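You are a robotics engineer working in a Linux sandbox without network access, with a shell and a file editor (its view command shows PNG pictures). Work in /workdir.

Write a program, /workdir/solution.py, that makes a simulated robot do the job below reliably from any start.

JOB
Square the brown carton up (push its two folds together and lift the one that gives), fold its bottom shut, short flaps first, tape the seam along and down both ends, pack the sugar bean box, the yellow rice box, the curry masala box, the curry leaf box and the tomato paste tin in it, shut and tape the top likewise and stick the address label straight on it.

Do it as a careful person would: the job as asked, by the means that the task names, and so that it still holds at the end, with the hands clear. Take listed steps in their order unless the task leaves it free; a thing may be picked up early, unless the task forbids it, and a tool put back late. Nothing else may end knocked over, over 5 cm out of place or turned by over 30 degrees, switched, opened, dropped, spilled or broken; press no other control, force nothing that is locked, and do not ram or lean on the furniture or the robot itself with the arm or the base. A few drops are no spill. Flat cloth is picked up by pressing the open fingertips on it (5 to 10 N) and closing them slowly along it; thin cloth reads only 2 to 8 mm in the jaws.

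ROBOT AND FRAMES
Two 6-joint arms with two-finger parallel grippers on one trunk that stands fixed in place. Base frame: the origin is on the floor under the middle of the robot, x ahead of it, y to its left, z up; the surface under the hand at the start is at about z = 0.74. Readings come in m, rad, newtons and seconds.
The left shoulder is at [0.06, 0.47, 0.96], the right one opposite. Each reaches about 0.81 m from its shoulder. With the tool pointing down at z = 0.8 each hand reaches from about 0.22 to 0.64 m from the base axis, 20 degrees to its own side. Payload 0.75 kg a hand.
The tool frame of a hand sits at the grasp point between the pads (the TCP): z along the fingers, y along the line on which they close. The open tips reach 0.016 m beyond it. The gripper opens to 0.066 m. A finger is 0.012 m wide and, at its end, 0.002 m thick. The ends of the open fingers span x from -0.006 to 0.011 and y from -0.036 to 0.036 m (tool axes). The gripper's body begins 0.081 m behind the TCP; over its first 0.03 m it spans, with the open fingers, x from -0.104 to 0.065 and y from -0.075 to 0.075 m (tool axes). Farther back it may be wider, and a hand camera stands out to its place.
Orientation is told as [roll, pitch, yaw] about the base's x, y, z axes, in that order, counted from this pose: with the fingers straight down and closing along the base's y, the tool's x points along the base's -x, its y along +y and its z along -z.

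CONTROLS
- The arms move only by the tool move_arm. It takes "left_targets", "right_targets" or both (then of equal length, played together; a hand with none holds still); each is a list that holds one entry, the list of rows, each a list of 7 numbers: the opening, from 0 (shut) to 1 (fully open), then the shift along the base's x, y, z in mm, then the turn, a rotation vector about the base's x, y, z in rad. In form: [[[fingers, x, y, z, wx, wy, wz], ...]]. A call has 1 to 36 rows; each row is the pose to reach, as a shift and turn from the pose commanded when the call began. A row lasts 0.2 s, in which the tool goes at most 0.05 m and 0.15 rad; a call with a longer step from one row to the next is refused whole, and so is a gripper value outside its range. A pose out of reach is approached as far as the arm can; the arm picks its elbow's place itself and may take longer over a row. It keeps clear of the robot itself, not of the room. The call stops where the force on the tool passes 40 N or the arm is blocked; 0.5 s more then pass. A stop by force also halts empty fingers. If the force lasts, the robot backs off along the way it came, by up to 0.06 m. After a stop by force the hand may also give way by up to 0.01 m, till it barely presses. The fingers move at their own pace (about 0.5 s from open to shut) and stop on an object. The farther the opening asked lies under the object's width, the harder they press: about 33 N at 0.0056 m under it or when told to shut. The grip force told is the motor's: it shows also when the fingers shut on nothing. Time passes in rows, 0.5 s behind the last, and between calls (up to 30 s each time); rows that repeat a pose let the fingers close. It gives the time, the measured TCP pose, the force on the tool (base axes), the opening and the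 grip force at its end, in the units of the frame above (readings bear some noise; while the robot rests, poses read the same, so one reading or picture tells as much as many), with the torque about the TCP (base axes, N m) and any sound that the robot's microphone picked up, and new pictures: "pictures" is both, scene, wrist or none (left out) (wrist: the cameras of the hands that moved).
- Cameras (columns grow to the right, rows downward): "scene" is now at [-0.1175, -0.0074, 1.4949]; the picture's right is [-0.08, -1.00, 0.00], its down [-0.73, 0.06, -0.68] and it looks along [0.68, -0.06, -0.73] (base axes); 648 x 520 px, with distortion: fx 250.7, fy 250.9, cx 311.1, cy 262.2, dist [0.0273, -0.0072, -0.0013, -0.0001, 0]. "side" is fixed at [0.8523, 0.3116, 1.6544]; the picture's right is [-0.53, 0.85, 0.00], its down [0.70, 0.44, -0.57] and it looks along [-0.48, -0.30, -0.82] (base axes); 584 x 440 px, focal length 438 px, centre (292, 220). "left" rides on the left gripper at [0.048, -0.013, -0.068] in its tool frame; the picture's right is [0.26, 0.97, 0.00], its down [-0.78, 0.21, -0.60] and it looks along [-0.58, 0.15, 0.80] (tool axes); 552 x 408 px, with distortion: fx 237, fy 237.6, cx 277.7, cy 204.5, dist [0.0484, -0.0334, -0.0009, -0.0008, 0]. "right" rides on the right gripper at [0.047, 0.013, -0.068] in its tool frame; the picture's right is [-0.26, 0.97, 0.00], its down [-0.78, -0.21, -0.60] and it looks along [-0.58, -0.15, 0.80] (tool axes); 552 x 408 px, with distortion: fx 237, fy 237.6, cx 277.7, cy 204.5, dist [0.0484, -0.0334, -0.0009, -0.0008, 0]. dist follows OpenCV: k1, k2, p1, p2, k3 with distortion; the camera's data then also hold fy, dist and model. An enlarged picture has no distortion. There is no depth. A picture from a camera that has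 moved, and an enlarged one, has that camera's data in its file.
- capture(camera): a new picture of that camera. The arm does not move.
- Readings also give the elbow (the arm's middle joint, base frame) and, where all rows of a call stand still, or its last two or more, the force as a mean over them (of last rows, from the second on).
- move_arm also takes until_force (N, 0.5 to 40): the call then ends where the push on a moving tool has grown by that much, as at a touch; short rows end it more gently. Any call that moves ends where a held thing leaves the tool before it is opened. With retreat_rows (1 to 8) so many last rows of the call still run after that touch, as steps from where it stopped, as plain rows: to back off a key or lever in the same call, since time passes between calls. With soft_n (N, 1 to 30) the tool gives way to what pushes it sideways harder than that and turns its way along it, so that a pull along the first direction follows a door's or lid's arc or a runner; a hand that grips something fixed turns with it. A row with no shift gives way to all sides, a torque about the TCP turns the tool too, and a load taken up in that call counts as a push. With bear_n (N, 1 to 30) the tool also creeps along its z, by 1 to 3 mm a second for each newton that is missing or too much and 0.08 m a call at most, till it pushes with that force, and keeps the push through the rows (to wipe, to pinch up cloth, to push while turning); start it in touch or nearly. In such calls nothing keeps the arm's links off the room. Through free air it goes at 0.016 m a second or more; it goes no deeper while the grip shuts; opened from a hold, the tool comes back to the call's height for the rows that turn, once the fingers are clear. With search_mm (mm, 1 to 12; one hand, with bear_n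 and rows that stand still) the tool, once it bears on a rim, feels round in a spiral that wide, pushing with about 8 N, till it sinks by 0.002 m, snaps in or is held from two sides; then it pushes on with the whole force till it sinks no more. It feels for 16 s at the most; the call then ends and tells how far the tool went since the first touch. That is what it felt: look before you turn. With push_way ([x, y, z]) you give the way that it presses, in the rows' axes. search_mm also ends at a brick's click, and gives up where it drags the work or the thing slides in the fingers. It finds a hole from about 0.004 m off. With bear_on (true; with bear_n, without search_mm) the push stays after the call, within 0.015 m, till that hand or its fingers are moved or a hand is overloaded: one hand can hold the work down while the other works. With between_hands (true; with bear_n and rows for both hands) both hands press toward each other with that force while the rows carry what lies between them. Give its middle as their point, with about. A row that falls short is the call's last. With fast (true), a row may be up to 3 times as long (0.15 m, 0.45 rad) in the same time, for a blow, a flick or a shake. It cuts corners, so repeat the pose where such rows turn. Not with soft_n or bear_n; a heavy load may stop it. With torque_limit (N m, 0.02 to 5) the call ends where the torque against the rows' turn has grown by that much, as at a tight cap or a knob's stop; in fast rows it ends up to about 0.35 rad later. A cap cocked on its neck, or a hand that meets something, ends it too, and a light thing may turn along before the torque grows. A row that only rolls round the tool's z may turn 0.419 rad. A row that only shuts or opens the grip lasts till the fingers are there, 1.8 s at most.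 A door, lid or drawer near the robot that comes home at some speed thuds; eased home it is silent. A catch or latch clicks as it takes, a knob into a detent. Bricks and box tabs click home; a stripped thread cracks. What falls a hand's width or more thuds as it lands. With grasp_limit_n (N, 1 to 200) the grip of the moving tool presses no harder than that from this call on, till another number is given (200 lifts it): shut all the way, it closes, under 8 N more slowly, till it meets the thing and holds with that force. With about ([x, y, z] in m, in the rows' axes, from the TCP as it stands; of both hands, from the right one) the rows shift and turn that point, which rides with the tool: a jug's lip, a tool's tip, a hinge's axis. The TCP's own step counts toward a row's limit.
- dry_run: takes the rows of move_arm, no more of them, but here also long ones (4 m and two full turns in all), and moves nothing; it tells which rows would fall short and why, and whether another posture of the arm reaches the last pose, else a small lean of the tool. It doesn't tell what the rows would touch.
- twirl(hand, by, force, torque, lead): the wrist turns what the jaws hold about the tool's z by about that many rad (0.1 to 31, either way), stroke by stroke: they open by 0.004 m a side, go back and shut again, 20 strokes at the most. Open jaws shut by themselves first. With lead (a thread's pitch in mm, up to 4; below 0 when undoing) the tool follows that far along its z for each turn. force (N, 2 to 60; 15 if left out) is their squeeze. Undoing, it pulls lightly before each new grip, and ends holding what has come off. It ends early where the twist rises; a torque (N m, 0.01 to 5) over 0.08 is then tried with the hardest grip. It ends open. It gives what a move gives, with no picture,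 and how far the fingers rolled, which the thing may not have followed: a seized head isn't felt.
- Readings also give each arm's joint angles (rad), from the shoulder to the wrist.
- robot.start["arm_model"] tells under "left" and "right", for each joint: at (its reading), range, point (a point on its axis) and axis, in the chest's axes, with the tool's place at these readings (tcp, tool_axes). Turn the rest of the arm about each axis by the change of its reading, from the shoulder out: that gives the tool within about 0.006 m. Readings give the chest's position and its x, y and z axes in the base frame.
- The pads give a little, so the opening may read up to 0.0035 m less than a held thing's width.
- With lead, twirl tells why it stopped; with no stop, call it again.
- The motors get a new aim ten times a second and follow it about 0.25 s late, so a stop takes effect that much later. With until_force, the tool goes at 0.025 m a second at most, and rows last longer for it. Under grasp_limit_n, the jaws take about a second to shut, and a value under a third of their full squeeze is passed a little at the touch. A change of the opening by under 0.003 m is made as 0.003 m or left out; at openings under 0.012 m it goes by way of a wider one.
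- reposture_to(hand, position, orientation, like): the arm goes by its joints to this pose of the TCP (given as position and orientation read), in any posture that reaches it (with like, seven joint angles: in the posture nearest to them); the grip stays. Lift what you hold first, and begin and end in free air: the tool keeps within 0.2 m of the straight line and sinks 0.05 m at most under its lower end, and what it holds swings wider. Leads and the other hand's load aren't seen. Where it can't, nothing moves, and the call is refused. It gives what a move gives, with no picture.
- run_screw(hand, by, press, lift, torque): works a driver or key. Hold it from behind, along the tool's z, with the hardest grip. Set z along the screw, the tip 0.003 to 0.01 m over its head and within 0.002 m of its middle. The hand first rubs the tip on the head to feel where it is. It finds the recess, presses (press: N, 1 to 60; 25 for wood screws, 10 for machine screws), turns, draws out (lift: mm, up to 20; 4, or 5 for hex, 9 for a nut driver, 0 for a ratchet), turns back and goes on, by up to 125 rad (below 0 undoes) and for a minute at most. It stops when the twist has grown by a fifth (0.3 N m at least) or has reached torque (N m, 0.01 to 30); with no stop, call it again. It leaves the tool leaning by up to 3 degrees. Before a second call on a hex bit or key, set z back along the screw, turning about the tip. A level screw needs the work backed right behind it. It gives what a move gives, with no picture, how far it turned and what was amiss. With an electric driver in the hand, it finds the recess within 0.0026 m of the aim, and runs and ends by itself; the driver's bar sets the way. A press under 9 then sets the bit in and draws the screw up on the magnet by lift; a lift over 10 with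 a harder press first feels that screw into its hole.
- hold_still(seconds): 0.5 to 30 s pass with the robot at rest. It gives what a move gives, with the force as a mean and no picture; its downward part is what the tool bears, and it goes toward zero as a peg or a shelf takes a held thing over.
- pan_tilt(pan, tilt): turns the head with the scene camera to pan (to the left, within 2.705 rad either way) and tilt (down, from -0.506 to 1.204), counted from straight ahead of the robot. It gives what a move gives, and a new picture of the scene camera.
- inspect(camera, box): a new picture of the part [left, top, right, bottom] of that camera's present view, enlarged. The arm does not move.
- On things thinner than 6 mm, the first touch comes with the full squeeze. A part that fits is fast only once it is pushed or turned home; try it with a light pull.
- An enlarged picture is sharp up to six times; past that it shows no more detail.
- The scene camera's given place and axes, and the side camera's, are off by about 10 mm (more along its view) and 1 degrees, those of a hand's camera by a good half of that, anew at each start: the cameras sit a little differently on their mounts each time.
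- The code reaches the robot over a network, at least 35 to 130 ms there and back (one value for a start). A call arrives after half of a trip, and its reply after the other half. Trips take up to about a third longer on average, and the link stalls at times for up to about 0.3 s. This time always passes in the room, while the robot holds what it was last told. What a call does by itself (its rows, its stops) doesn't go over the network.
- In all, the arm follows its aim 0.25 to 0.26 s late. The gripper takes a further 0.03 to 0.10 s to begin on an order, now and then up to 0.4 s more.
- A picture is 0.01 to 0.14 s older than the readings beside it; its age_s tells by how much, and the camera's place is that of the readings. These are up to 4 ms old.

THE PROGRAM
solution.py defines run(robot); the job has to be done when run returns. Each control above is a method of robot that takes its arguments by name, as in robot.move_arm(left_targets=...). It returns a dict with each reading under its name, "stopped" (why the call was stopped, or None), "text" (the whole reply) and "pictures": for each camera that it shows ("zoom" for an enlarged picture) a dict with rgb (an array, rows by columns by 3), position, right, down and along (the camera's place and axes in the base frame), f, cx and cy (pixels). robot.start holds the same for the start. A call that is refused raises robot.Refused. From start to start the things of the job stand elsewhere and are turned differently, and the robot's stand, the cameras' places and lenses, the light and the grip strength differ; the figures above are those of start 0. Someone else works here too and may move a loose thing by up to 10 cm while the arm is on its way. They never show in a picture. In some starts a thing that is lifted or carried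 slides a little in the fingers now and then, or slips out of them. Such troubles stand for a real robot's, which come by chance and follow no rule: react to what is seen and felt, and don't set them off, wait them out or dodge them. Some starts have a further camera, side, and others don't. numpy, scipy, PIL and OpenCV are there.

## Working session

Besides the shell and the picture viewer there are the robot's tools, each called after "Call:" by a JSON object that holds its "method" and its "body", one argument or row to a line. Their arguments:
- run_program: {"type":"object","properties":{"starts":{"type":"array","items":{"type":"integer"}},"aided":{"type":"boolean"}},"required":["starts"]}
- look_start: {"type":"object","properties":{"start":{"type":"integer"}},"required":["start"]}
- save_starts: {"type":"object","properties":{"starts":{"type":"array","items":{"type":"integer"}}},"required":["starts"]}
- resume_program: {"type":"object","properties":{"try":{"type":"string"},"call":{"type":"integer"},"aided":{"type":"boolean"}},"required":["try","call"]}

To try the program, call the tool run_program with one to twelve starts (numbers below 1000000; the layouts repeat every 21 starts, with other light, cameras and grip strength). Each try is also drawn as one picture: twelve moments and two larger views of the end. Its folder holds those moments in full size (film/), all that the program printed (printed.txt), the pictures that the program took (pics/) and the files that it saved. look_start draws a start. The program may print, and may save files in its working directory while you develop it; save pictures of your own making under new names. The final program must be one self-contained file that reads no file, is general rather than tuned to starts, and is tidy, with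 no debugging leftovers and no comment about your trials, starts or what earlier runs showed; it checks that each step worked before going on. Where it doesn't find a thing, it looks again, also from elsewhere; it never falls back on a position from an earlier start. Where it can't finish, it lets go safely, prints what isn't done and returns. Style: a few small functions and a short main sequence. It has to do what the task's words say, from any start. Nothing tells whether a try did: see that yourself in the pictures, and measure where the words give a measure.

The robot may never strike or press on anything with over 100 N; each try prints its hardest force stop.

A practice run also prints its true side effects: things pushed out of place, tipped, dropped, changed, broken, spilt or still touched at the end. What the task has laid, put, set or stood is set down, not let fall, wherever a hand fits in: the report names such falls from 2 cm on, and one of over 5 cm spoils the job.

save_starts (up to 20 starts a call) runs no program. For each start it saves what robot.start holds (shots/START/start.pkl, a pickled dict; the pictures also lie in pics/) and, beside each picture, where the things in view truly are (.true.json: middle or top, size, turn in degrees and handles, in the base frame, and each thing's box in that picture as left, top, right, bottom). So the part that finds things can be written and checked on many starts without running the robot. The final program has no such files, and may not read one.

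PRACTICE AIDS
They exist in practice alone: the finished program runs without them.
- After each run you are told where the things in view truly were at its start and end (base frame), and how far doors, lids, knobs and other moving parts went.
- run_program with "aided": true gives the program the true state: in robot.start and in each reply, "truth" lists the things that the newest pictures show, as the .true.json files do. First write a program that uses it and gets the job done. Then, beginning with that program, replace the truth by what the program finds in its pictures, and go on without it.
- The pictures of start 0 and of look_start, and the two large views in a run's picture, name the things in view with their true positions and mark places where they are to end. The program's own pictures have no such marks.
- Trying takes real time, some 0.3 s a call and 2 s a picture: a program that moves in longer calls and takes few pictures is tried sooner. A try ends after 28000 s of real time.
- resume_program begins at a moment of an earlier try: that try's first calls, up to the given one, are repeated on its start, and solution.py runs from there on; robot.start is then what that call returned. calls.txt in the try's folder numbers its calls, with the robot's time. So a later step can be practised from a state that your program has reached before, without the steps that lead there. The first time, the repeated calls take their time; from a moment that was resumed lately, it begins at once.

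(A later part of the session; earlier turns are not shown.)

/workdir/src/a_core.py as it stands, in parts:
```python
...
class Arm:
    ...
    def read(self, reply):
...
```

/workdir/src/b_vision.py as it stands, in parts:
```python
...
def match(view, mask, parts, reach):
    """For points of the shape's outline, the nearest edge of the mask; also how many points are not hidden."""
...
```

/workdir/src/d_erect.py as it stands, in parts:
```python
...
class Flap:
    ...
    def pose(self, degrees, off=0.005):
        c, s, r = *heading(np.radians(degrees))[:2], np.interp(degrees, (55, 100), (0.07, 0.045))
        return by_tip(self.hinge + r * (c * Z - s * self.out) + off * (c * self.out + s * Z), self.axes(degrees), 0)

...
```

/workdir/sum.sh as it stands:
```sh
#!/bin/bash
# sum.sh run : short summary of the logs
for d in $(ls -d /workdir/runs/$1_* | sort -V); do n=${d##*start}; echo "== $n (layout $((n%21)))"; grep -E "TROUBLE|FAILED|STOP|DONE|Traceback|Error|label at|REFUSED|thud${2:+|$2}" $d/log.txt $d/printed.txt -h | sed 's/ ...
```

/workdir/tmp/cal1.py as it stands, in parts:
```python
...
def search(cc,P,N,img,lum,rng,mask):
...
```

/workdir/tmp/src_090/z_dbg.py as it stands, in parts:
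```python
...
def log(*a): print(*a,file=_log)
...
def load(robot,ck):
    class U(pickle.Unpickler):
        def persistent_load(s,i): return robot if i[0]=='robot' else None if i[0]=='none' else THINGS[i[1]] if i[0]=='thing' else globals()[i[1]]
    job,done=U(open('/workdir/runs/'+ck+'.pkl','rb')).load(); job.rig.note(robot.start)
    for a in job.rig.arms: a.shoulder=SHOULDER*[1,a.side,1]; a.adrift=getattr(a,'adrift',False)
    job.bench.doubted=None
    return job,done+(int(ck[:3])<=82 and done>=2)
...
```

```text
truly, at the end (base frame, m): brown carton middle [0.357, -0.114, 0.792], turned 159.0 degrees; sugar bean box middle [0.319, -0.005, 0.768], turned 72.0 degrees; brown carton inside top [0.387, -0.033, 0.748], turned 159.0 degrees; yellow rice box middle [0.387, -0.033, 0.764], turned 70.0 degrees; curry masala box middle [0.312, -0.007, 0.804], turned 71.0 degrees; curry leaf box middle [0.39, -0.01, 0.799], turned 67.0 degrees; tomato paste tin middle [0.362, -0.074, 0.804], turned 41.0 degrees; address label middle [0.395, 0.009, 0.845], turned -110.0 degrees; red tape gun middle [0.518, -0.305, 0.769], turned 17.0 degrees; label feeder middle [0.588, 0.42, 0.777], turned -73.0 degrees; brown carton front top flap middle [0.372, -0.074, 0.843], turned to 90.1 degrees (shut 90.0, open 0.0); brown carton left top flap middle [0.458, -0.061, 0.839], turned to 90.0 degrees (shut 90.0, open 0.0)
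truly, parts that move: brown carton back bottom flap turns from 90 (shut) to 0 (open) degrees: 0 at the start, -0.7 to 90.4 on the way, 90 at the end; brown carton back wall turns from 90 (shut) to 0 (open) degrees: 178 at the start, 45 to 178 on the way, 92.1 at the end; brown carton front bottom flap turns from 90 (shut) to 0 (open) degrees: 0 at the start, -0.4 to 90.2 on the way, 90 at the end; brown carton left bottom flap turns from 90 (shut) to 0 (open) degrees: 0 at the start, -0.4 to 148 on the way, 89.7 at the end; brown carton left wall turns from 90 (shut) to 0 (open) degrees: 2 at the start, 2 to 135 on the way, 87.9 at the end; brown carton back top flap turns from 90 (shut) to 0 (open) degrees: 0 at the start, -63.5 to 90.3 on the way, 90.3 at the end; brown carton front top flap turns from 90 (shut) to 0 (open) degrees: 0 at the start, -63.7 to 90.3 on the way, 90.1 at the end; brown carton left top flap turns from 90 (shut) to 0 (open) degrees: 0 at the start, 0 to 146.8 on the way, 90 at the end

start 78: the program ran to its end; ended at 1059 s after 590 calls; force stops 0; side effects: none; picture: runs/091_start78/film.png
truly, at the start (base frame, m): brown carton middle [0.5, -0.039, 0.742], turned -83.0 degrees; sugar bean box middle [0.371, 0.172, 0.761], turned 0.0 degrees; brown carton inside top [0.455, -0.044, 0.828], turned -83.0 degrees; yellow rice box middle [0.377, 0.255, 0.761], turned 5.0 degrees; curry masala box middle [0.526, 0.137, 0.755], turned 1.0 degrees; curry leaf box middle [0.51, 0.327, 0.754], turned 44.0 degrees; tomato paste tin middle [0.352, -0.362, 0.759], turned -66.0 degrees; address label middle [0.7, 0.152, 0.815], turned -80.0 degrees; brown carton left bottom flap middle [0.406, -0.015, 0.749],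 turned to 0.0 degrees (shut 90.0, open 0.0); brown carton front bottom flap middle [0.406, -0.05, 0.742], turned to 0.0 degrees (shut 90.0, open 0.0); brown carton back bottom flap middle [0.427, -0.219, 0.752], turned to 0.0 degrees (shut 90.0, open 0.0); brown carton left wall middle [0.495, -0.004, 0.749], turned to 2.0 degrees (shut 90.0, open 0.0); brown carton right bottom flap middle [0.435, -0.253, 0.745], turned to -0.0 degrees (shut 90.0, open 0.0); brown carton back wall middle [0.52, -0.208, 0.752], turned to 178.0 degrees (shut 90.0, open 0.0); label feeder middle [0.725, 0.157, 0.777], turned -80.0 degrees; brown carton left top flap middle [0.585, 0.007, 0.749], turned to 0.0 degrees (shut 90.0, open 0.0)
truly, at the end (base frame, m): brown carton middle [0.362, -0.12, 0.792], turned 159.0 degrees; sugar bean box middle [0.312, -0.017, 0.768], turned 76.0 degrees; brown carton inside top [0.393, -0.039, 0.748], turned 159.0 degrees; yellow rice box middle [0.385, -0.036, 0.764], turned 69.0 degrees; curry masala box middle [0.316, -0.016, 0.804], turned 72.0 degrees; curry leaf box middle [0.39, -0.01, 0.799], turned 70.0 degrees; tomato paste tin middle [0.365, -0.079, 0.804], turned 4.0 degrees; address label middle [0.403, 0.005, 0.845], turned -110.0 degrees; red tape gun middle [0.578, -0.407, 0.769], turned 11.0 degrees; brown carton front top flap middle [0.377, -0.08, 0.843], turned to 90.1 degrees (shut 90.0, open 0.0); brown carton left top flap middle [0.463, -0.068, 0.839], turned to 90.8 degrees (shut 90.0, open 0.0)
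truly, parts that move: brown carton left bottom flap turns from 90 (shut) to 0 (open) degrees: 0 at the start, 0 to 145.5 on the way, 89.7 at the end; brown carton front bottom flap turns from 90 (shut) to 0 (open) degrees: 0 at the start, -1.4 to 90.3 on the way, 90 at the end; brown carton back bottom flap turns from 90 (shut) to 0 (open) degrees: 0 at the start, -1.5 to 90.4 on the way, 90 at the end; brown carton left wall turns from 90 (shut) to 0 (open) degrees: 2 at the start, 2 to 135 on the way, 87.9 at the end; brown carton right bottom flap turns from 90 (shut) to 0 (open) degrees: -0 at the start, -1.5 to 158 on the way, 89.7 at the end; brown carton back wall turns from 90 (shut) to 0 (open) degrees: 178 at the start, 45 to 178 on the way, 92.1 at the end; brown carton left top flap turns from 90 (shut) to 0 (open) degrees: 0 at the start, 0 to 150.3 on the way, 90.8 at the end; brown carton front top flap turns from 90 (shut) to 0 (open) degrees: 0 at the start, -63.3 to 90.3 on the way, 90.1 at the end

start 79: the program ran to its end; ended at 1239 s after 681 calls; force stops 1, the hardest at 49 N; side effects: pk label is still touched; curry masala box was let fall 3 cm into its place; picture: runs/091_start79/film.png
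truly, at the start (base frame, m): brown carton middle [0.426, 0.072, 0.742], turned -91.0 degrees; sugar bean box middle [0.374, 0.28, 0.761], turned -72.0 degrees; brown carton inside top [0.381, 0.072, 0.828], turned -91.0 degrees; yellow rice box middle [0.278, 0.45, 0.761], turned 132.0 degrees; curry masala box middle [0.662, 0.176, 0.755], turned 43.0 degrees; curry leaf box middle [0.512, 0.318, 0.754], turned 59.0 degrees; tomato paste tin middle [0.231, -0.127, 0.759], turned 149.0 degrees; address label middle [0.618, 0.316, 0.815], turned -78.0 degrees; brown carton back bottom flap middle [0.33, -0.097, 0.752], turned to 0.0 degrees (shut 90.0, open 0.0); brown carton back wall middle [0.424, -0.098, 0.752], turned to 178.0 degrees (shut 90.0, open 0.0); brown carton front bottom flap middle [0.332, 0.073, 0.742], turned to 0.0 degrees (shut 90.0, open 0.0); brown carton left bottom flap middle [0.336, 0.108, 0.749], turned to 0.0 degrees (shut 90.0, open 0.0); brown carton right wall middle [0.423, -0.134, 0.745], turned to 2.0 degrees (shut 90.0, open 0.0); brown carton left wall middle [0.426, 0.107, 0.749], turned to 2.0 degrees (shut 90.0, open 0.0); brown carton back top flap middle [0.517, -0.1, 0.752], turned to 0.0 degrees (shut 90.0, open 0.0); brown carton front top flap middle [0.52, 0.07, 0.742], turned to 0.0 degrees (shut 90.0, open 0.0)
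truly, at the end (base frame, m): brown carton middle [0.337, -0.139, 0.792], turned 146.0 degrees; sugar bean box middle [0.326, -0.028, 0.768], turned -120.0 degrees; yellow rice box middle [0.386, -0.073, 0.764], turned 58.0 degrees; curry masala box middle [0.316, -0.028, 0.804], turned -100.0 degrees; curry leaf box middle [0.392, -0.039, 0.799], turned 55.0 degrees; tomato paste tin middle [0.349, -0.107, 0.804], turned 45.0 degrees; address label middle [0.318, 0.407, 0.99], turned 33.0 degrees; red tape gun middle [0.414, -0.34, 0.769], turned 4.0 degrees; brown carton front top flap middle [0.361, -0.103, 0.843], turned to 90.2 degrees (shut 90.0, open 0.0); brown carton left top flap middle [0.447, -0.11, 0.839], turned to 90.7 degrees (shut 90.0, open 0.0); brown carton left wall middle [0.484, -0.132, 0.792], turned to 87.9 degrees (shut 90.0, open 0.0); label feeder middle [0.643, 0.321, 0.777], turned -78.0 degrees; brown carton front bottom flap middle [0.361, -0.103, 0.742], turned to 90.0 degrees (shut 90.0, open 0.0); brown carton left bottom flap middle [0.447, -0.11, 0.745], turned to 89.7 degrees (shut 90.0, open 0.0)
truly, parts that move: brown carton back bottom flap turns from 90 (shut) to 0 (open) degrees: 0 at the start, -1.5 to 90.4 on the way, 90 at the end; brown carton back wall turns from 90 (shut) to 0 (open) degrees: 178 at the start, 45 to 178 on the way, 92.1 at the end; brown carton front bottom flap turns from 90 (shut) to 0 (open) degrees: 0 at the start, -1.5 to 90.3 on the way, 90 at the end; brown carton left bottom flap turns from 90 (shut) to 0 (open) degrees: 0 at the start, -2.2 to 144.9 on the way, 89.7 at the end; brown carton right wall turns from 90 (shut) to 0 (open) degrees: 2 at the start, 2 to 135 on the way, 87.9 at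 the end; brown carton left wall turns from 90 (shut) to 0 (open) degrees: 2 at the start, 2 to 135 on the way, 87.9 at the end; brown carton back top flap turns from 90 (shut) to 0 (open) degrees: 0 at the start, -62.7 to 90.3 on the way, 90.3 at the end; brown carton front top flap turns from 90 (shut) to 0 (open) degrees: 0 at the start, -63.1 to 90.3 on the way, 90.2 at the end
FAILED sticking the label on the address label was not found

start 80: the program ran to its end; ended at 1183 s after 642 calls; force stops 0; side effects: none; picture: runs/091_start80/film.png
truly, at the start (base frame, m): brown carton middle [0.344, 0.074, 0.742], turned -91.0 degrees; sugar bean box middle [0.3, 0.341, 0.761], turned -34.0 degrees; brown carton inside top [0.299, 0.075, 0.828], turned -91.0 degrees; yellow rice box middle [0.273, 0.48, 0.761], turned -105.0 degrees; curry masala box middle [0.382, 0.482, 0.755], turned -92.0 degrees; curry leaf box middle [0.431, 0.358, 0.754], turned 75.0 degrees; tomato paste tin middle [0.231, -0.248, 0.759], turned 164.0 degrees; address label middle [0.606, 0.322, 0.815], turned -69.0 degrees; brown carton front bottom flap middle [0.25, 0.076, 0.742], turned to 0.0 degrees (shut 90.0, open 0.0); brown carton left bottom flap middle [0.255, 0.111, 0.749], turned to 0.0 degrees (shut 90.0, open 0.0); brown carton left wall middle [0.345, 0.109, 0.749], turned to 2.0 degrees (shut 90.0, open 0.0); brown carton back bottom flap middle [0.247, -0.094, 0.752], turned to 0.0 degrees (shut 90.0, open 0.0); brown carton back wall middle [0.34, -0.096, 0.752], turned to 178.0 degrees (shut 90.0, open 0.0); brown carton front top flap middle [0.438, 0.072, 0.742], turned to 0.0 degrees (shut 90.0, open 0.0); brown carton left top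 flap middle [0.435, 0.107, 0.749], turned to 0.0 degrees (shut 90.0, open 0.0); brown carton back top flap middle [0.434, -0.098, 0.752], turned to 0.0 degrees (shut 90.0, open 0.0)
truly, at the end (base frame, m): brown carton middle [0.357, -0.116, 0.792], turned 158.0 degrees; sugar bean box middle [0.318, -0.008, 0.768], turned -109.0 degrees; brown carton inside top [0.39, -0.035, 0.748], turned 158.0 degrees; yellow rice box middle [0.386, -0.037, 0.764], turned -111.0 degrees; curry masala box middle [0.317, -0.008, 0.804], turned -111.0 degrees; curry leaf box middle [0.394, -0.008, 0.799], turned -111.0 degrees; tomato paste tin middle [0.363, -0.075, 0.804], turned -126.0 degrees; address label middle [0.398, 0.008, 0.845], turned -111.0 degrees; red tape gun middle [0.48, -0.272, 0.769], turned 16.0 degrees; brown carton front top flap middle [0.373, -0.075, 0.843], turned to 90.1 degrees (shut 90.0, open 0.0); label feeder middle [0.63, 0.331, 0.777], turned -69.0 degrees; brown carton left top flap middle [0.459, -0.064, 0.837], turned to 93.3 degrees (shut 90.0, open 0.0)
truly, parts that move: brown carton front bottom flap turns from 90 (shut) to 0 (open) degrees: 0 at the start, -1.5 to 90.3 on the way, 90 at the end; brown carton left bottom flap turns from 90 (shut) to 0 (open) degrees: 0 at the start, -2.7 to 143.4 on the way, 89.7 at the end; brown carton left wall turns from 90 (shut) to 0 (open) degrees: 2 at the start, 2 to 135 on the way, 87.8 at the end; brown carton back bottom flap turns from 90 (shut) to 0 (open) degrees: 0 at the start, -1.5 to 90.4 on the way, 90 at the end; brown carton back wall turns from 90 (shut) to 0 (open) degrees: 178 at the start, 45 to 178 on the way, 92.2 at the end; brown carton front top flap turns from 90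 (shut) to 0 (open) degrees: 0 at the start, -63.5 to 90.4 on the way, 90.1 at the end; brown carton left top flap turns from 90 (shut) to 0 (open) degrees: 0 at the start, 0 to 154.3 on the way, 93.3 at the end; brown carton back top flap turns from 90 (shut) to 0 (open) degrees: 0 at the start, -63.3 to 90.3 on the way, 90.3 at the end

start 83: the program ran to its end; ended at 980 s after 570 calls; force stops 0; side effects: none; picture: runs/091_start83/film.png
truly, at the start (base frame, m): brown carton middle [0.365, -0.007, 0.742], turned -83.0 degrees; sugar bean box middle [0.324, 0.228, 0.761], turned 110.0 degrees; brown carton inside top [0.32, -0.012, 0.828], turned -83.0 degrees; yellow rice box middle [0.522, 0.298, 0.761], turned 51.0 degrees; curry masala box middle [0.564, 0.019, 0.755], turned 120.0 degrees; curry leaf box middle [0.356, 0.368, 0.754], turned -154.0 degrees; tomato paste tin middle [0.353, -0.373, 0.759], turned -107.0 degrees; address label middle [0.688, 0.274, 0.815], turned -118.0 degrees; brown carton front bottom flap middle [0.271, -0.018, 0.742], turned to 0.0 degrees (shut 90.0, open 0.0); brown carton back bottom flap middle [0.291, -0.186, 0.752], turned to 0.0 degrees (shut 90.0, open 0.0); brown carton left bottom flap middle [0.271, 0.018, 0.749], turned to 0.0 degrees (shut 90.0, open 0.0); brown carton back wall middle [0.384, -0.176, 0.752], turned to 178.0 degrees (shut 90.0, open 0.0); brown carton left wall middle [0.361, 0.028, 0.749], turned to 2.0 degrees (shut 90.0, open 0.0); brown carton right bottom flap middle [0.299, -0.221, 0.745], turned to -0.0 degrees (shut 90.0, open 0.0); brown carton right wall middle [0.388, -0.211, 0.745], turned to 2.0 degrees (shut 90.0, open 0.0); brown carton left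 top flap middle [0.45, 0.038, 0.749], turned to 0.0 degrees (shut 90.0, open 0.0)
truly, at the end (base frame, m): brown carton middle [0.363, -0.111, 0.792], turned 158.0 degrees; sugar bean box middle [0.32, -0.003, 0.768], turned 70.0 degrees; brown carton inside top [0.395, -0.031, 0.748], turned 158.0 degrees; yellow rice box middle [0.389, -0.035, 0.764], turned 69.0 degrees; curry masala box middle [0.322, -0.005, 0.804], turned 71.0 degrees; curry leaf box middle [0.396, -0.004, 0.799], turned 69.0 degrees; tomato paste tin middle [0.366, -0.076, 0.804], turned -130.0 degrees; address label middle [0.403, 0.01, 0.845], turned -111.0 degrees; red tape gun middle [0.45, -0.402, 0.769], turned 32.0 degrees; brown carton front top flap middle [0.379, -0.071, 0.843], turned to 90.1 degrees (shut 90.0, open 0.0); brown carton left top flap middle [0.465, -0.06, 0.839], turned to 90.0 degrees (shut 90.0, open 0.0)
truly, parts that move: brown carton front bottom flap turns from 90 (shut) to 0 (open) degrees: 0 at the start, -1.5 to 90.1 on the way, 90 at the end; brown carton back bottom flap turns from 90 (shut) to 0 (open) degrees: 0 at the start, -1.4 to 90.4 on the way, 90 at the end; brown carton left bottom flap turns from 90 (shut) to 0 (open) degrees: 0 at the start, -1.2 to 142.6 on the way, 89.7 at the end; brown carton back wall turns from 90 (shut) to 0 (open) degrees: 178 at the start, 45 to 178 on the way, 92.2 at the end; brown carton left wall turns from 90 (shut) to 0 (open) degrees: 2 at the start, 2 to 93.7 on the way, 87.8 at the end; brown carton right bottom flap turns from 90 (shut) to 0 (open) degrees: -0 at the start, -1.1 to 155.6 on the way, 89.7 at the end; brown carton right wall turns from 90 (shut) to 0 (open) degrees: 2 at the start,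 2 to 135 on the way, 87.8 at the end; brown carton left top flap turns from 90 (shut) to 0 (open) degrees: 0 at the start, 0 to 147.3 on the way, 90 at the end

start 87: the program ran to its end; ended at 955 s after 542 calls; force stops 0; side effects: none; picture: runs/091_start87/film.png
truly, at the start (base frame, m): brown carton middle [0.309, 0.06, 0.742], turned -85.0 degrees; sugar bean box middle [0.284, 0.253, 0.761], turned 0.0 degrees; brown carton inside top [0.264, 0.055, 0.828], turned -85.0 degrees; yellow rice box middle [0.277, 0.369, 0.761], turned 44.0 degrees; curry masala box middle [0.401, 0.408, 0.755], turned 135.0 degrees; curry leaf box middle [0.447, 0.259, 0.754], turned 104.0 degrees; tomato paste tin middle [0.264, -0.303, 0.759], turned -68.0 degrees; address label middle [0.615, 0.319, 0.815], turned -59.0 degrees; brown carton back wall middle [0.324, -0.11, 0.752], turned to 178.0 degrees (shut 90.0, open 0.0); brown carton left wall middle [0.305, 0.094, 0.749], turned to 2.0 degrees (shut 90.0, open 0.0); brown carton back bottom flap middle [0.231, -0.118, 0.752], turned to 0.0 degrees (shut 90.0, open 0.0); brown carton front bottom flap middle [0.215, 0.051, 0.742], turned to 0.0 degrees (shut 90.0, open 0.0); brown carton left bottom flap middle [0.216, 0.086, 0.749], turned to 0.0 degrees (shut 90.0, open 0.0); brown carton right wall middle [0.327, -0.145, 0.745], turned to 2.0 degrees (shut 90.0, open 0.0); brown carton back top flap middle [0.418, -0.101, 0.752], turned to 0.0 degrees (shut 90.0, open 0.0); brown carton front top flap middle [0.402, 0.068, 0.742], turned to 0.0 degrees (shut 90.0, open 0.0)
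truly, at the end (base frame, m): brown carton middle [0.358, -0.109, 0.792], turned 158.0 degrees; sugar bean box middle [0.307, 0.001, 0.768], turned 77.0 degrees; brown carton inside top [0.39, -0.029, 0.748], turned 158.0 degrees; yellow rice box middle [0.386, -0.029, 0.764], turned 68.0 degrees; curry masala box middle [0.314, -0.001, 0.804], turned 69.0 degrees; curry leaf box middle [0.392, 0.0, 0.799], turned -112.0 degrees; tomato paste tin middle [0.361, -0.069, 0.804], turned 1.0 degrees; address label middle [0.398, 0.014, 0.845], turned -112.0 degrees; red tape gun middle [0.496, -0.327, 0.769], turned 11.0 degrees; brown carton front top flap middle [0.374, -0.069, 0.843], turned to 90.1 degrees (shut 90.0, open 0.0); label feeder middle [0.637, 0.332, 0.777], turned -59.0 degrees; brown carton left top flap middle [0.46, -0.058, 0.839], turned to 90.0 degrees (shut 90.0, open 0.0)
truly, parts that move: brown carton back wall turns from 90 (shut) to 0 (open) degrees: 178 at the start, 45 to 178 on the way, 92.1 at the end; brown carton left wall turns from 90 (shut) to 0 (open) degrees: 2 at the start, 2 to 94.4 on the way, 87.9 at the end; brown carton back bottom flap turns from 90 (shut) to 0 (open) degrees: 0 at the start, -1.5 to 90.3 on the way, 90 at the end; brown carton front bottom flap turns from 90 (shut) to 0 (open) degrees: 0 at the start, -1 to 90.3 on the way, 90 at the end; brown carton left bottom flap turns from 90 (shut) to 0 (open) degrees: 0 at the start, -2.2 to 147.5 on the way, 89.7 at the end; brown carton right wall turns from 90 (shut) to 0 (open) degrees: 2 at the start, 2 to 135 on the way, 87.9 at the end; brown carton back top flap turns from 90 (shut) to 0 (open) degrees: 0 at the start, -62.7 to 90.3 on the way, 90.3 at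 the end; brown carton front top flap turns from 90 (shut) to 0 (open) degrees: 0 at the start, -63 to 90.3 on the way, 90.1 at the end
```

```bash
cd /workdir; ./sum.sh 091
```

```text
== 67 (layout 4)
[98] TROUBLE the carton did not open attempt:1205 raise_fold:1185
[274] TROUBLE the tape did not take hold tape_shut:1683 start_tape:1620
[276] TROUBLE the left hand cannot reach [0.52 0.13 0.93] tape_shut:1679 fold_long:1363 see_at_work:1739 carry_by_walls:1721 reach:402
[278] TROUBLE the left hand cannot reach [0.52 0.13 0.93] tape_shut:1679 fold_long:1363 see_at_work:1739 carry_by_walls:1721 reach:402
FAILED shutting and taping the bottom the left hand cannot reach [0.52 0.13 0.93]
FAILED shutting and taping the bottom the left hand cannot reach [0.52 0.13 0.93]
== 69 (layout 6)
[168] TROUBLE the left hand cannot reach [ 0.3  -0.07  1.02] tape_shut:1679 fold_long:1371 hold_shut:1353 reach:402
[354] TROUBLE the yellow rice box was not where it had been seen put_in:1990 pick:1929
label at (array([-0.0006,  0.0421]), np.float64(2.0)) 1.0
DONE
== 70 (layout 7)
[222] TROUBLE the tape did not take hold tape_shut:1683 start_tape:1620
[224] TROUBLE the left hand cannot reach [0.51 0.1  0.93] tape_shut:1679 fold_long:1363 see_at_work:1739 carry_by_walls:1721 reach:402
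[226] TROUBLE the left hand cannot reach [0.5  0.11 0.93] tape_shut:1679 fold_long:1363 see_at_work:1739 carry_by_walls:1721 reach:402
FAILED shutting and taping the bottom the left hand cannot reach [0.5  0.11 0.93]
FAILED shutting and taping the bottom the left hand cannot reach [0.5  0.11 0.93]
== 71 (layout 8)
label at (array([-0.0026,  0.0424]), np.float64(-0.0)) 1.0
DONE
== 73 (layout 10)
label at (array([0.002, 0.041]), np.float64(-0.5)) 1.0
DONE
== 74 (layout 11)
label at (array([0.001 , 0.0439]), np.float64(0.5)) 1.0
DONE
== 77 (layout 14)
label at (array([0.0004, 0.0415]), np.float64(0.3)) 1.0
DONE
== 78 (layout 15)
[341] TROUBLE there is no room to put the sugar bean box in put_in:1995
label at (array([0.0025, 0.0412]), np.float64(0.9)) 1.0
DONE
== 79 (layout 16)
[568]  STOP stopped in row 3 (right hand): the force on the tool passed its limit at 49 N 
[600] TROUBLE the right hand cannot reach [ 0.4  -0.09  1.  ] fetch_label:2107 reach:402
[642] TROUBLE the address label was not found fetch_label:2094 seek_label:1899 seek:907
[679] TROUBLE the address label was not found fetch_label:2094 seek_label:1899 seek:907
[680] TROUBLE the address label was not found stick_label:2119
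FAILED sticking the label on the address label was not found
FAILED sticking the label on the address label was not found
== 80 (layout 17)
[222] TROUBLE the tape did not take hold tape_shut:1683 start_tape:1620
label at (array([0.0007, 0.0428]), np.float64(-0.0)) 1.0
DONE
== 83 (layout 20)
[400] TROUBLE the tomato paste tin was not where it had been seen put_in:1990 pick:1929
label at (array([0.0007, 0.0409]), np.float64(0.2)) 1.0
DONE
== 87 (layout 3)
[314] TROUBLE the yellow rice box was not where it had been seen put_in:1990 pick:1929
label at (array([0.0024, 0.0422]), np.float64(-0.3)) 1.0
DONE
```

```bash
cd /workdir; for n in 67 70 80; do echo "=== $n"; grep -n -m1 -B24 -A8 "did not take hold" runs/091_start$n/log.txt | cut -d- -f2- | cut -c1-160; done; echo == 71;  grep -m1 -A16 "^gun \[" runs/091_start71/log.txt | cut -c1-150
```

```text
=== 67
gun lies [ 0.2888 -0.4668  0.1143] 1 home [ 0.2968 -0.4472  0.1656]
[230] pinch r p[ 0.289 -0.466  0.768] dp[ 0  1 -1] dR[ 0.1  0.2 -0. ] f[-2  0  3] w0.0217 q[ 0.   0.2  2.6  0.   0.4 -0.1]
[231] led r p[ 0.333 -0.441  0.768] dp[-1  0 -1] dR[-0.3  0.2 -0.3] f[-5 -2  1] w0.0217 q[ 0.1  0.3  2.4 -0.   0.5 -0. ]
[231] gun [[0.415, -0.411, 0.769], 8.0, 0]
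gun lies [ 0.3336 -0.4382  0.1437] 1 home [ 0.2968 -0.4472  0.1656]
gun at hand [ 0.3336 -0.4382  0.1437] [ 0.3336 -0.4379  0.1404] 0.98
[240] gun [[0.415, -0.411, 0.769], 8.0, 0]
[242] pinch r p[ 0.374 -0.432  0.763] dp[1 1 0] dR[ 0.2 -0.3 -0.2] f[-5 -1  5] w0.0229 q[ 0.2  0.4  2.7 -3.   0.8 -0.1]
gun [0.2 0.9 3.8] [-0.1  1.3 -0. ] 0.4
gun [ 0.8  0.2 -0.9] [0.1 0.7 0. ] 0.5
  251 (-0.016, -0.04, 3.0) [1. 2. 3.] [-10.   8.  -2.]  [-0.4 -0.2  0.2]
  252 (0.016, -0.04, 3.0, 0.004) [-16.   1.   4.] [-12.   7.  -2.]  [-0.2 -2.3  0.2]
  253 (0.016, -0.04, 3.0, 0.004) [-12.   1.   4.] [-12.   7.  -1.]  [-0.3 -2.8  0.5]
  254 (0.016, -0.012, 3.0, 0.004) [-11.  -0.  -2.] [ 2. -7. -9.]  [ 0.2 -2.3  0.3]
[254] slack right 0.033
  256 (0.019, 0.001, 5.0) [0. 1. 8.] [-1.  0. -7.]  [-0.6 -0.3 -0. ]
  257 (0.024, 0.007, 8.0) [2. 2. 3.] [-7.  8.  0.]  [-0.6  0.2  0.1]
  258 (0.035, -0.011, 10.0, -0.006, 3.3) [-3.  0. 19.] [-6.  6.  5.]  [-2.3 -1.4  0.1]
  259 (0.08, -0.011, 10.0, -0.006, 3.3) [-4.  0. 19.] [-5.  7.  6.]  [-2.2 -1.4  0.4]
[259] slack left 0.036
[259] slack right 0.024
[262] slack right 0.026
[271] gun [[0.413, -0.409, 0.771], 9.0, 5]
[271] down r p[ 0.371 -0.433  0.766] dp[0 1 2] dR[ 0.7 -0.3 -0.3] f[ 3 -1 -6] w0.0217 q[ 0.2  0.5  2.7 -3.1  0.9 -0.1]
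121:[274] TROUBLE the tape did not take hold tape_shut:1683 start_tape:1620
[274]  l p[0.332 0.42  1.049] dp[ 2  0 -1] dR[ 0.2  0.3 -0.1] f[ 2 -1  0] w0.066 q[ 0.2 -0.3  1.9 -0.   1.5  0.2]
[274]  r p[ 0.331 -0.42   1.045] dp[ 1  0 -5] dR[-0.3  0.9  0.3] f[ 1  1 -4] w0.0527 q[ 0.2 -0.3  1.9 -0.   1.5  0.2]
[275]  fbf=53 kbf=33 kw=89 lbf=91 ltf=-0 lw=91 ([0.34, -0.006, 0.876], -52.0, 90)
see upturned [0.4094 0.049 ] [128.2  95.   34.1] 1.7 (-0.4, 0, 0.07)
[276]  fbf=53 kbf=33 kw=89 lbf=91 ltf=-0 lw=91 ([0.34, -0.006, 0.876], -52.0, 90)
[276] TROUBLE the left hand cannot reach [0.52 0.13 0.93] tape_shut:1679 fold_long:1363 see_at_work:1739 carry_by_walls:1721 reach:402
[276]  l p[0.332 0.42  1.049] dp[ 2  0 -1] dR[ 0.2  0.3 -0.1] f[ 2 -1  0] w0.066 q[ 0.2 -0.3  1.9 -0.   1.5  0.2]
[276]  r p[ 0.331 -0.42   1.045] dp[ 1  0 -5] dR[-0.3  0.9  0.3] f[ 1  1 -4] w0.0527 q[ 0.2 -0.3  1.9 -0.   1.5  0.2]
=== 70
[174]  r p[ 0.367 -0.121  0.947] dp[3 2 6] dR[ 0.6 -0.6 -0.4] f[3 5 8] w0.0 q[0.7 0.1 2.  0.7 0.5 2.1]
see upturned [ 0.3774 -0.0844] [160.4  89.1  39.7] 1.6 
[179]  fbf=52 ftf=2 kbf=39 lbf=89 lw=88 rbf=94 ([0.345, -0.167, 0.876], -20.0, 90)
[183] hold l p[ 0.299 -0.059  0.944] dp[ 1 -3 16] dR[-2.  -0.8 -0.1] f[-2 -2 16] w0.0647 q[ 1.2  0.7  1.  -0.2  1.3 -2.2]
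gun lies [ 0.4151 -0.3746  0.219 ] 1 home [ 0.4152 -0.3747  0.22  ]
gun at hand [ 0.4151 -0.3746  0.219 ] [ 0.4151 -0.3742  0.2162] 1.0
[189] gun [[0.495, -0.341, 0.769], 13.0, 0]
[191] pinch r p[ 0.455 -0.366  0.762] dp[ 1  1 -1] dR[ 0.2 -0.2 -0.2] f[-3 -1  3] w0.022 q[ 0.3  0.5  2.4 -2.9  0.5 -0.1]
gun [1.2 0.5 1.1] [-0.1 -1.1 -0.1] 0.36
gun [0.8 0.4 0.4] [-0.   0.6 -0. ] 0.56
[197] slack right 0.022
  199 (-0.016, -0.04, 3.0) [ 1. -1. -2.] [-9. 10. -0.]  [ 0.3  0.5 -0.2]
  200 (0.016, -0.04, 3.0, 0.004) [-20.  -3.  -3.] [-11.   7.  -2.]  [ 0.3 -2.3  0.3]
  201 (0.016, -0.04, 3.0, 0.004) [-19.  -3.  -3.] [-13.   8.  -1.]  [ 0.3 -2.4  0.5]
  202 (0.016, -0.012, 3.0, 0.004) [-16.  -2.  -2.] [  2.  -9. -11.]  [ 0.5 -2.4  0.8]
[202] slack right 0.027
  204 (0.014, 0.001, 5.0) [-8. -1.  4.] [-8.  7. -2.]  [-0.3 -1.  -0. ]
  205 (0.019, 0.007, 8.0) [-9. -2.  2.] [-9.  9.  3.]  [-0.2 -1.1 -0.1]
  206 (0.019, 0.012, 8.0) [ 1. -0. -0.] [ 7. -8. -8.]  [ 0.2  0.1 -0.2]
  207 (0.03, -0.011, 10.0, -0.006, 3.3) [-4. -0. 18.] [-6.  7. 10.]  [-2.1 -1.5  0.2]
  208 (0.08, -0.011, 10.0, -0.006, 3.3) [-5. -0. 18.] [-5.  7.  8.]  [-2.1 -1.5  0.1]
[208] slack left 0.037
[219] gun [[0.499, -0.339, 0.772], 12.0, 5]
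[219] down r p[ 0.453 -0.367  0.765] dp[ 1 -2  3] dR[ 0.  -0.5 -0.1] f[ 4  2 -5] w0.0217 q[ 0.2  0.5  2.4 -0.1 -0.7 -3. ]
95:[222] TROUBLE the tape did not take hold tape_shut:1683 start_tape:1620
[222]  l p[0.332 0.42  1.048] dp[ 2  0 -2] dR[ 0.2  0.4 -0.3] f[ 2 -1  0] w0.0655 q[ 0.2 -0.3  1.9 -0.   1.5  0.2]
[222]  r p[ 0.33  -0.42   1.042] dp[ 0  0 -8] dR[-0.4  1.1  0.6] f[ 0  1 -4] w0.0526 q[ 0.2 -0.3  1.9 -0.   1.5  0.2]
[223]  fbf=53 kbf=48 kw=92 lbf=89 ltf=-0 lw=88 ([0.336, -0.04, 0.876], -49.0, 90)
see upturned [0.407  0.0138] [131.9  95.   63.7] 1.58 (0, 0, 0.07)
[224]  fbf=53 kbf=48 kw=92 lbf=89 ltf=-0 lw=88 ([0.336, -0.04, 0.876], -49.0, 90)
[224] TROUBLE the left hand cannot reach [0.51 0.1  0.93] tape_shut:1679 fold_long:1363 see_at_work:1739 carry_by_walls:1721 reach:402
[224]  l p[0.332 0.42  1.048] dp[ 2  0 -2] dR[ 0.2  0.4 -0.3] f[ 2 -1  0] w0.0655 q[ 0.2 -0.3  1.9 -0.   1.5  0.2]
[224]  r p[ 0.33  -0.42   1.042] dp[ 0  0 -8] dR[-0.4  1.1  0.6] f[ 0  1 -4] w0.0526 q[ 0.2 -0.3  1.9 -0.   1.5  0.2]
=== 80
[170]  fbf=-1 ftf=-0 lbf=94 lw=88 rbf=96 rw=88 ([0.351, -0.157, 0.876], -21.0, 90)
[175] held fbf=84 ftf=2 kbf=70 kw=92 lbf=90 lw=88 rbf=96 rw=88 ([0.35, -0.16, 0.876], -21.0, 90)
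[175]  l p[ 0.402 -0.035  0.96 ] dp[ 0 -2 19] dR[-1.7 -0.9  0.3] f[ 8 -9  7] w0.0 q[0.8 0.7 0.9 0.7 1.2 1.8]
[175]  r p[ 0.37  -0.118  0.948] dp[2 2 7] dR[ 0.8 -0.9 -0.2] f[2 4 8] w0.0 q[0.7 0.1 2.  0.6 0.5 2.2]
see upturned [ 0.3821 -0.0843] [159.6  90.8  73.5] 1.62 
[180]  fbf=51 ftf=2 kbf=38 lbf=89 rbf=96 rw=88 ([0.347, -0.165, 0.876], -20.0, 90)
[184] hold l p[ 0.303 -0.058  0.946] dp[ 0 -3 19] dR[-1.8 -0.9 -0. ] f[-2 -3 15] w0.0653 q[ 1.2  0.7  0.9 -0.2  1.3 -2.2]
gun lies [ 0.3955 -0.3146  0.2666] 1 home [ 0.3956 -0.3146  0.2666]
gun at hand [ 0.3955 -0.3146  0.2666] [ 0.3953 -0.3143  0.2624] 0.98
[190] gun [[0.476, -0.277, 0.769], 15.0, 0]
[192] pinch r p[ 0.436 -0.304  0.763] dp[2 0 0] dR[ 0.4 -0.4 -0. ] f[-3 -1  4] w0.0218 q[ 0.5  0.5  2.4 -2.8  0.5 -0.1]
gun [-0.4  0.3  0.3] [-0.1 -1.7 -0.1] 0.39
gun [ 0.9  0.2 -0.8] [0.  0.7 0. ] 0.56
  201 (-0.016, -0.04, 3.0) [ 2. -1. -4.] [-9.  9. -0.]  [ 0.3  0.2 -0.3]
  202 (0.016, -0.04, 3.0, 0.004) [-15.  -3.  -3.] [-12.   8.  -1.]  [ 0.3 -1.9  0.1]
  203 (0.016, -0.04, 3.0, 0.004) [-12.  -4.  -3.] [-12.   8.  -1.]  [ 0.3 -2.4  0.3]
  204 (0.016, -0.012, 3.0, 0.004) [-11.  -3.   2.] [ 1. -8. -9.]  [ 0.3 -2.4  0.5]
  205 (0.019, 0.001, 5.0) [-7. -2.  4.] [-4.  2. -6.]  [-0.2 -1.1  0.1]
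  206 (0.024, 0.007, 8.0) [1. 1. 2.] [-7.  8.  2.]  [-0.4 -0.1 -0.1]
  207 (0.035, -0.011, 10.0, -0.006, 3.3) [-5. -2. 19.] [-6.  7.  9.]  [-2.3 -1.3 -0.3]
  208 (0.08, -0.011, 10.0, -0.006, 3.3) [-4. -2. 19.] [-5.  6.  9.]  [-2.2 -1.3  0.2]
[208] slack left 0.036
[219] gun [[0.476, -0.273, 0.769], 16.0, 0]
[219] down r p[ 0.433 -0.302  0.763] dp[-1  2  0] dR[0.  0.2 0.2] f[ 4  2 -6] w0.0218 q[ 0.5  0.5  2.4 -2.9  0.7 -0.1]
88:[222] TROUBLE the tape did not take hold tape_shut:1683 start_tape:1620
[222]  l p[0.331 0.42  1.049] dp[ 1  0 -1] dR[ 0.3  0.2 -0.5] f[3 0 0] w0.0659 q[ 0.2 -0.3  1.9 -0.   1.5  0.2]
[222]  r p[ 0.33  -0.42   1.042] dp[ 0  0 -8] dR[-0.5  1.2  0.5] f[-1  0 -4] w0.0528 q[ 0.2 -0.3  1.9 -0.   1.5  0.2]
[223]  fbf=53 ftf=1 kbf=53 kw=90 rbf=95 rw=90 ([0.374, -0.111, 0.876], -28.0, 90)
see upturned [ 0.4134 -0.0332] [152.5 102.4  54.1] 1.63 
[224]  fbf=53 ftf=1 kbf=53 kw=90 rbf=95 rw=90 ([0.374, -0.111, 0.876], -28.0, 90)
squeeze 0.0 [0.0003, -0.001] [-9.   5.   3.4] [-2.7 -2.4  4.6]
squeeze 0.0 [0.0009, 0.0005] [ 9.5 -4.7 -5.3] [-3.7 -2.9  2.8]
squeeze 0.006 [0.0092, 0.0023] [12.5  3.5 -3. ] [ -6.8 -12.    6.1]
== 71
gun [-2.7 -0.1 -0.2] [-0.  -1.4 -0.1] 0.37
gun [ 1.4  0.2 -1. ] [ 0.   0.2 -0. ] 0.55
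  200 (-0.016, -0.04, 3.0) [ 2.  1. -6.] [-10.  10.  -0.]  [ 0.5  0.7 -0.2]
  201 (0.016, -0.04, 3.0, 0.004) [-16.  -1.  -4.] [-12.   6.  -2.] r [ 0.5 -1.7 -0.1]
  202 (0.016, -0.04, 3.0, 0.004) [-12.  -1.  -4.] [-12.   9.  -1.]  [ 0.6 -1.9  0.2]
  203 (0.016, -0.012, 3.0, 0.004) [-10.  -2.  -2.] [-0. -7. -9.] r [ 0.4 -2.   0.2]
  204 (0.02, 0.001, 5.0) [-13.  -5.  -5.] [-9.  7. -2.]  [ 0.7 -1.4 -0.1]
  205 (0.025, 0.007, 8.0) [-6.  1.  3.] [-9.  9.  3.] r [-0.3 -0.8  0.2]
  206 (0.025, 0.012, 8.0) [2. 1. 1.] [ 5. -9. -8.]  [-0.2  0.2 -0.3]
  207 (0.036, -0.011, 10.0, -0.006, 3.3) [-3.  2. 21.] [-5.  7. 10.] r [-2.6 -1.3 -0.2]
  208 (0.08, -0.011, 10.0, -0.006, 3.3) [-4.  2. 21.] [-5.  6.  8.] r [-2.5 -1.5 -0.1]
[208] slack left 0.024
  213 (0.08, -0.011, 10.0, -0.006, 3.3) [-3.  2. 21.] [-2.  3.  5.]  [-2.6 -1.4 -0.2]
  214 (0.16, -0.011, 15.0, -0.006, 3.3) [-5.  2. 20.] [-2.  5.  9.] rr [-2.6 -1.3  0.4]
  215 (0.24, -0.011, 25.0, -0.006, 2.5) [-8.  1. 17.] [-2. -3.  6.] rr [-1.7 -1.8  1. ]
  218 (0.256, -0.002, 25.0) [3. 5. 5.] [ 0.  6. -2.] r [-1.1  0.5 -0. ]
  219 (0.27, -0.004, 30.0) [6. 2. 0.] [-3. -5. -6.]  [-0.5  0.7 -0.2]
```

```bash
cd /workdir; cat > tmp/w1.py <<'E'
import re,glob,sys,numpy as np
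out=[]
for f in sorted(glob.glob('/workdir/runs/%s*/log.txt'%sys.argv[1])):
    L=open(f).read().split('\n'); pose=None
    for i,l in enumerate(L):
        m=re.match(r'see (\w+) \[ *(\S+) +(\S+) *\] \[ *([\d.]+)',l)
        if m: pose=(float(m[2]),float(m[3].rstrip(']')),float(m[4])); sh=m[1]; t=re.search(r'\], (-?[\d.]+), \d+\)',L[i+1]); ty=float(t[1])%180 if t else -1
        if l.startswith('gun [') and L[i-1].startswith('gun ['):
            R=[x for x in L[i+1:i+14] if re.match(r'  \d+ \(',x)]
            W=[x for x in R if '(0.016, -0.04' in x or '(0.016, -0.012' in x]
            if not W: continue
            k=R.index(W[-1]); rips=''.join('r' if re.search(r'\] r+ \[',x) else '.' for x in R[1:k+1])+'|'+''.join('r' if re.search(r'\] r+ \[',x) else '.' for x in R[k+1:k+5])
            lag=[re.search(r'\) \[ *(\S+) +(\S+) +(\S+)\]',x).groups() for x in W]
            dR=re.findall(r'\[([^\]]*)\]',W[-2])[-1]
            out.append((sh[:2],pose[1],f.split('/')[-2].replace('start',''),pose[0],pose[2],ty,rips,' '.join(a[0] for a in lag),'w',lag[0][1],'dR',dR))
for o in sorted(out):
    if o[0]==sys.argv[2]: print(*o[1:])
E
python3 tmp/w1.py '0[89][0-9]' up
```

```text
Traceback (most recent call last):
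  File "/workdir/tmp/w1.py", line 15, in <module>
    out.append((sh[:2],pose[1],f.split('/')[-2].replace('start',''),pose[0],pose[2],ty,rips,' '.join(a[0] for a in lag),'w',lag[0][1],'dR',dR))
                       ~~~~^^^
TypeError: 'NoneType' object is not subscriptable
```

```bash
cd /workdir; sed -i 's/if not W: continue/if not W or not pose: continue/' tmp/w1.py; python3 tmp/w1.py '0[89][0-9]' up; echo; python3 tmp/w1.py '0[89][0-9]' cl | grep -v " r"
```

```text
-0.0845 091_74 0.3821 160.7 161.0 r.r|.r.r -19. -17. -16. w -2. dR -0.1 -2.8  0.4
-0.0844 091_70 0.3774 160.4 160.0 ...|.... -20. -19. -16. w -3. dR  0.3 -2.4  0.5
-0.0843 091_80 0.3821 159.6 160.0 ...|.... -15. -12. -11. w -3. dR  0.3 -2.4  0.3
-0.0841 091_87 0.3801 159.7 160.0 r.r|.r.r -19. -18. -17. w -2. dR  0.3 -2.6  0.1
-0.0816 091_67 0.3925 160.8 160.0 ...|.... -16. -12. -11. w 1. dR -0.3 -2.8  0.5
-0.0811 091_79 0.3937 159.7 159.0 r.r|.r.. -18. -15. -15. w -3. dR  0.7 -1.8 -0. 
-0.0718 091_77 0.386 159.7 159.0 r.r|..rr -19. -17. -16. w -4. dR  0.2 -2.8  0.3
-0.0707 091_71 0.3852 159.9 159.0 r.r|.r.r -16. -12. -10. w -1. dR  0.6 -1.9  0.2
-0.0691 091_69 0.3936 159.7 159.0 r.r|.r.r -18. -15. -14. w -2. dR  0.5 -2.2  0.2
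-0.0686 091_78 0.3848 159.2 158.0 r.r|..r. -19. -18. -16. w -2. dR  0.6 -2.4  0.4
-0.068 091_83 0.3843 160.2 160.0 rr|..rr -20. -19. w -2. dR  0.4 -2.4  0.3
-0.0667 091_73 0.3884 158.8 158.0 r.r|..rr -17. -13. -11. w -2. dR  0.6 -2.   0.2
-0.0656 091_80 0.391 160.1 160.0 r.r|...r -18. -16. -16. w -3. dR  1.1 -1.8 -0.1
-0.0641 082_54 0.3788 158.6 158.0 ..|.... -20. -19. w -5. dR -13.   8.  -1.
-0.0622 086_41 0.3843 160.6 161.0 ..|.... -22. -21. w -3. dR  0.4 -2.6  0.2
-0.0588 082_59 0.3791 158.2 158.0 ...|.... -20. -19. -17. w -6. dR -13.   9.  -1.
-0.0584 086_59 0.3897 159.8 159.0 rr|..rr -21. -20. w -2. dR  0.2 -2.6  0.3
-0.057 086_46 0.389 160.7 160.0 r.r|..rr -19. -18. -17. w 0. dR -0.  -2.4  0. 
-0.0565 086_58 0.4002 159.7 159.0 r.r|..rr -19. -18. -17. w -1. dR -0.2 -2.5 -0.3
-0.0564 086_63 0.3921 158.1 157.0 r.r|..rr -18. -15. -13. w -3. dR  0.1 -2.4  0.3
-0.0563 082_56 0.3658 154.1 154.0 ...|.... -19. -17. -15. w -2. dR -10.   9.  -0.
-0.056 086_64 0.3933 160.1 160.0 r.r|..rr -19. -18. -17. w -3. dR  0.2 -2.6  0.1
-0.0557 082_58 0.3887 159.7 159.0 ...|.... -17. -15. -15. w -6. dR -12.   9.  -1.
-0.0554 082_60 0.3942 159.8 159.0 ..|.... -20. -20. w -5. dR -13.   9.  -0.
-0.0547 086_57 0.3589 152.6 151.0 r.r|.r.r -19. -16. -15. w 1. dR  0.1 -2.6  0.4
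-0.054 082_51 0.3836 159.0 159.0 ..|.... -20. -19. w -6. dR -12.  10.  -0.
-0.0534 090_48 0.3945 159.7 159.0 r.r|..rr -20. -18. -17. w -2. dR -0.1 -2.6  0.3
-0.053 086_61 0.3908 160.2 159.0 rr|..rr -21. -21. w -3. dR  0.1 -2.3 -0. 
-0.0527 086_68 0.4004 158.7 158.0 r.r|..rr -18. -16. -15. w -1. dR  0.1 -2.1  0.1
-0.0523 080_34 0.3446 152.0 151.0 ...|.... -18. -16. -14. w -4. dR -10.   8.  -1.
-0.0523 086_65 0.3977 158.9 158.0 r.r|..rr -19. -17. -17. w -2. dR -0.1 -2.5  0.3
-0.0501 082_52 0.3901 158.1 157.0 ...|.... -20. -19. -18. w -8. dR -12.   9.  -1.
-0.0472 080_35 0.3597 159.6 159.0 ...|.... -19. -17. -15. w -5. dR -11.   8.  -1.
-0.0464 080_30 0.3618 158.6 159.0 ...|.... -17. -13. -13. w -6. dR -11.   9.  -1.
-0.0464 080_40 0.3587 160.8 160.0 ...|.... -15. -10. -10. w -6. dR -11.   8.  -1.
-0.0464 082_48 0.3857 159.4 159.0 ...|.... -19. -18. -16. w -4. dR -12.   9.  -2.
-0.0364 080_39 0.3627 157.7 158.0 ...|.... -19. -18. -16. w -6. dR -10.   7.  -2.
0.0042 082_58 0.3062 174.6 174.0 ...|.... -20. -19. -17. w -6. dR -15.   8.  -1.
0.0061 083_58 0.3062 174.5 174.0 r.r|.... -20. -18. -17. w -9. dR -26.  -4. -85.
0.0062 082_58 0.306 174.5 174.0 ..|.... -21. -21. w -8. dR -14.   8.  -1.
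0.0119 080_39 0.3243 180.6 1.0 ...|... -12. -6. -7. w -16. dR -15.   8.  -2.
0.0276 080_30 0.3073 179.6 0.0 ...|.... -15. -12. -12. w -10. dR -12.   6.  -2.
```

```bash
cd /workdir; cat > tmp/w2.py <<'E'
exec(open('/workdir/tmp/s.py').read())
for r in sorted(glob.glob('/workdir/runs/091*'))+glob.glob('/workdir/runs/086_start41'):
    fs=sorted(glob.glob(r+'/v*_box.pkl')+glob.glob(r+'/v*_gun.pkl')); last=None; k=0
    for i,f in enumerate(fs):
        if f.endswith('gun.pkl') and fs[i-1].endswith('gun.pkl'):
            a=pickle.load(open(fs[i-2],'rb')); b=pickle.load(open(f,'rb'))
            if a['shape']!='upturned': continue
            T=lambda d,n:next((t for t in d['truth'] if t['name']==n),{})
            ca,cb=T(a,'brown carton'),T(b,'brown carton'); g=T(b,'red tape gun')
            A=b['R']@b['axes']
            print(r[-7:],np.degrees(a['x'][2]).round(1),ca.get('centre'),ca.get('yaw'),'->',cb.get('centre'),cb.get('yaw'),cb.get('tilt'),{t['name'][13:]:t['now'] for t in b['truth'] if 'now' in t and 'wall' in t['name']},'gun',g.get('yaw'),g.get('tilt'))
E
python3 tmp/w2.py; python3 mont.py 091_start70 './gun19*.png,./fit179.png' 3 520
```

```text
start67 160.8 [0.359, -0.163, 0.876] -20.0 -> [0.36, -0.146, 0.876] -22.0 90 {'left wall': 88.0, 'back wall': 92.0} gun -13.0 90
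start69 159.7 [0.356, -0.148, 0.876] -21.0 -> [0.356, -0.149, 0.876] -21.0 90 {'left wall': 87.7, 'back wall': 92.3} gun -18.0 90
start70 160.4 [0.345, -0.167, 0.876] -20.0 -> [0.353, -0.143, 0.876] -21.0 90 {'left wall': 88.1, 'back wall': 91.9} gun -4.0 91
start71 159.9 [0.348, -0.154, 0.876] -21.0 -> [0.348, -0.155, 0.876] -21.0 90 {'left wall': 87.7, 'back wall': 92.3} gun -11.0 90
start73 158.8 [0.349, -0.147, 0.876] -22.0 -> [0.349, -0.147, 0.876] -22.0 90 {'left wall': 87.7, 'back wall': 92.3} gun -22.0 90
start74 160.7 [0.353, -0.164, 0.876] -19.0 -> [0.353, -0.163, 0.876] -19.0 90 {'left wall': 87.7, 'back wall': 92.3} gun -20.0 90
start77 159.7 [0.351, -0.15, 0.876] -21.0 -> [0.35, -0.151, 0.876] -21.0 90 {'left wall': 87.7, 'back wall': 92.3} gun -18.0 90
start78 159.2 [0.354, -0.151, 0.876] -22.0 -> [0.354, -0.151, 0.876] -22.0 90 {'left wall': 87.7, 'back wall': 92.3} gun -23.0 90
start79 159.7 [0.352, -0.164, 0.876] -21.0 -> [0.352, -0.163, 0.876] -21.0 90 {'left wall': 87.7, 'back wall': 92.3} gun -14.0 90
start80 159.6 [0.347, -0.165, 0.876] -20.0 -> [0.354, -0.144, 0.876] -21.0 90 {'left wall': 87.9, 'back wall': 92.1} gun -15.0 90
start80 160.1 [0.358, -0.146, 0.876] -20.0 -> [0.358, -0.148, 0.876] -20.0 90 {'left wall': 87.7, 'back wall': 92.3} gun -17.0 90
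start83 160.2 [0.351, -0.145, 0.876] -20.0 -> [0.351, -0.145, 0.876] -20.0 90 {'left wall': 87.7, 'back wall': 92.3} gun -28.0 90
start87 159.7 [0.346, -0.162, 0.876] -20.0 -> [0.346, -0.161, 0.876] -20.0 90 {'left wall': 87.7, 'back wall': 92.3} gun -21.0 90
start41 160.6 [0.332, -0.196, 0.876] -19.0 -> [0.332, -0.197, 0.877] -19.0 90 {'left wall': 87.7, 'back wall': 92.3} gun -27.0 90
/workdir/runs/091_start70 3
```

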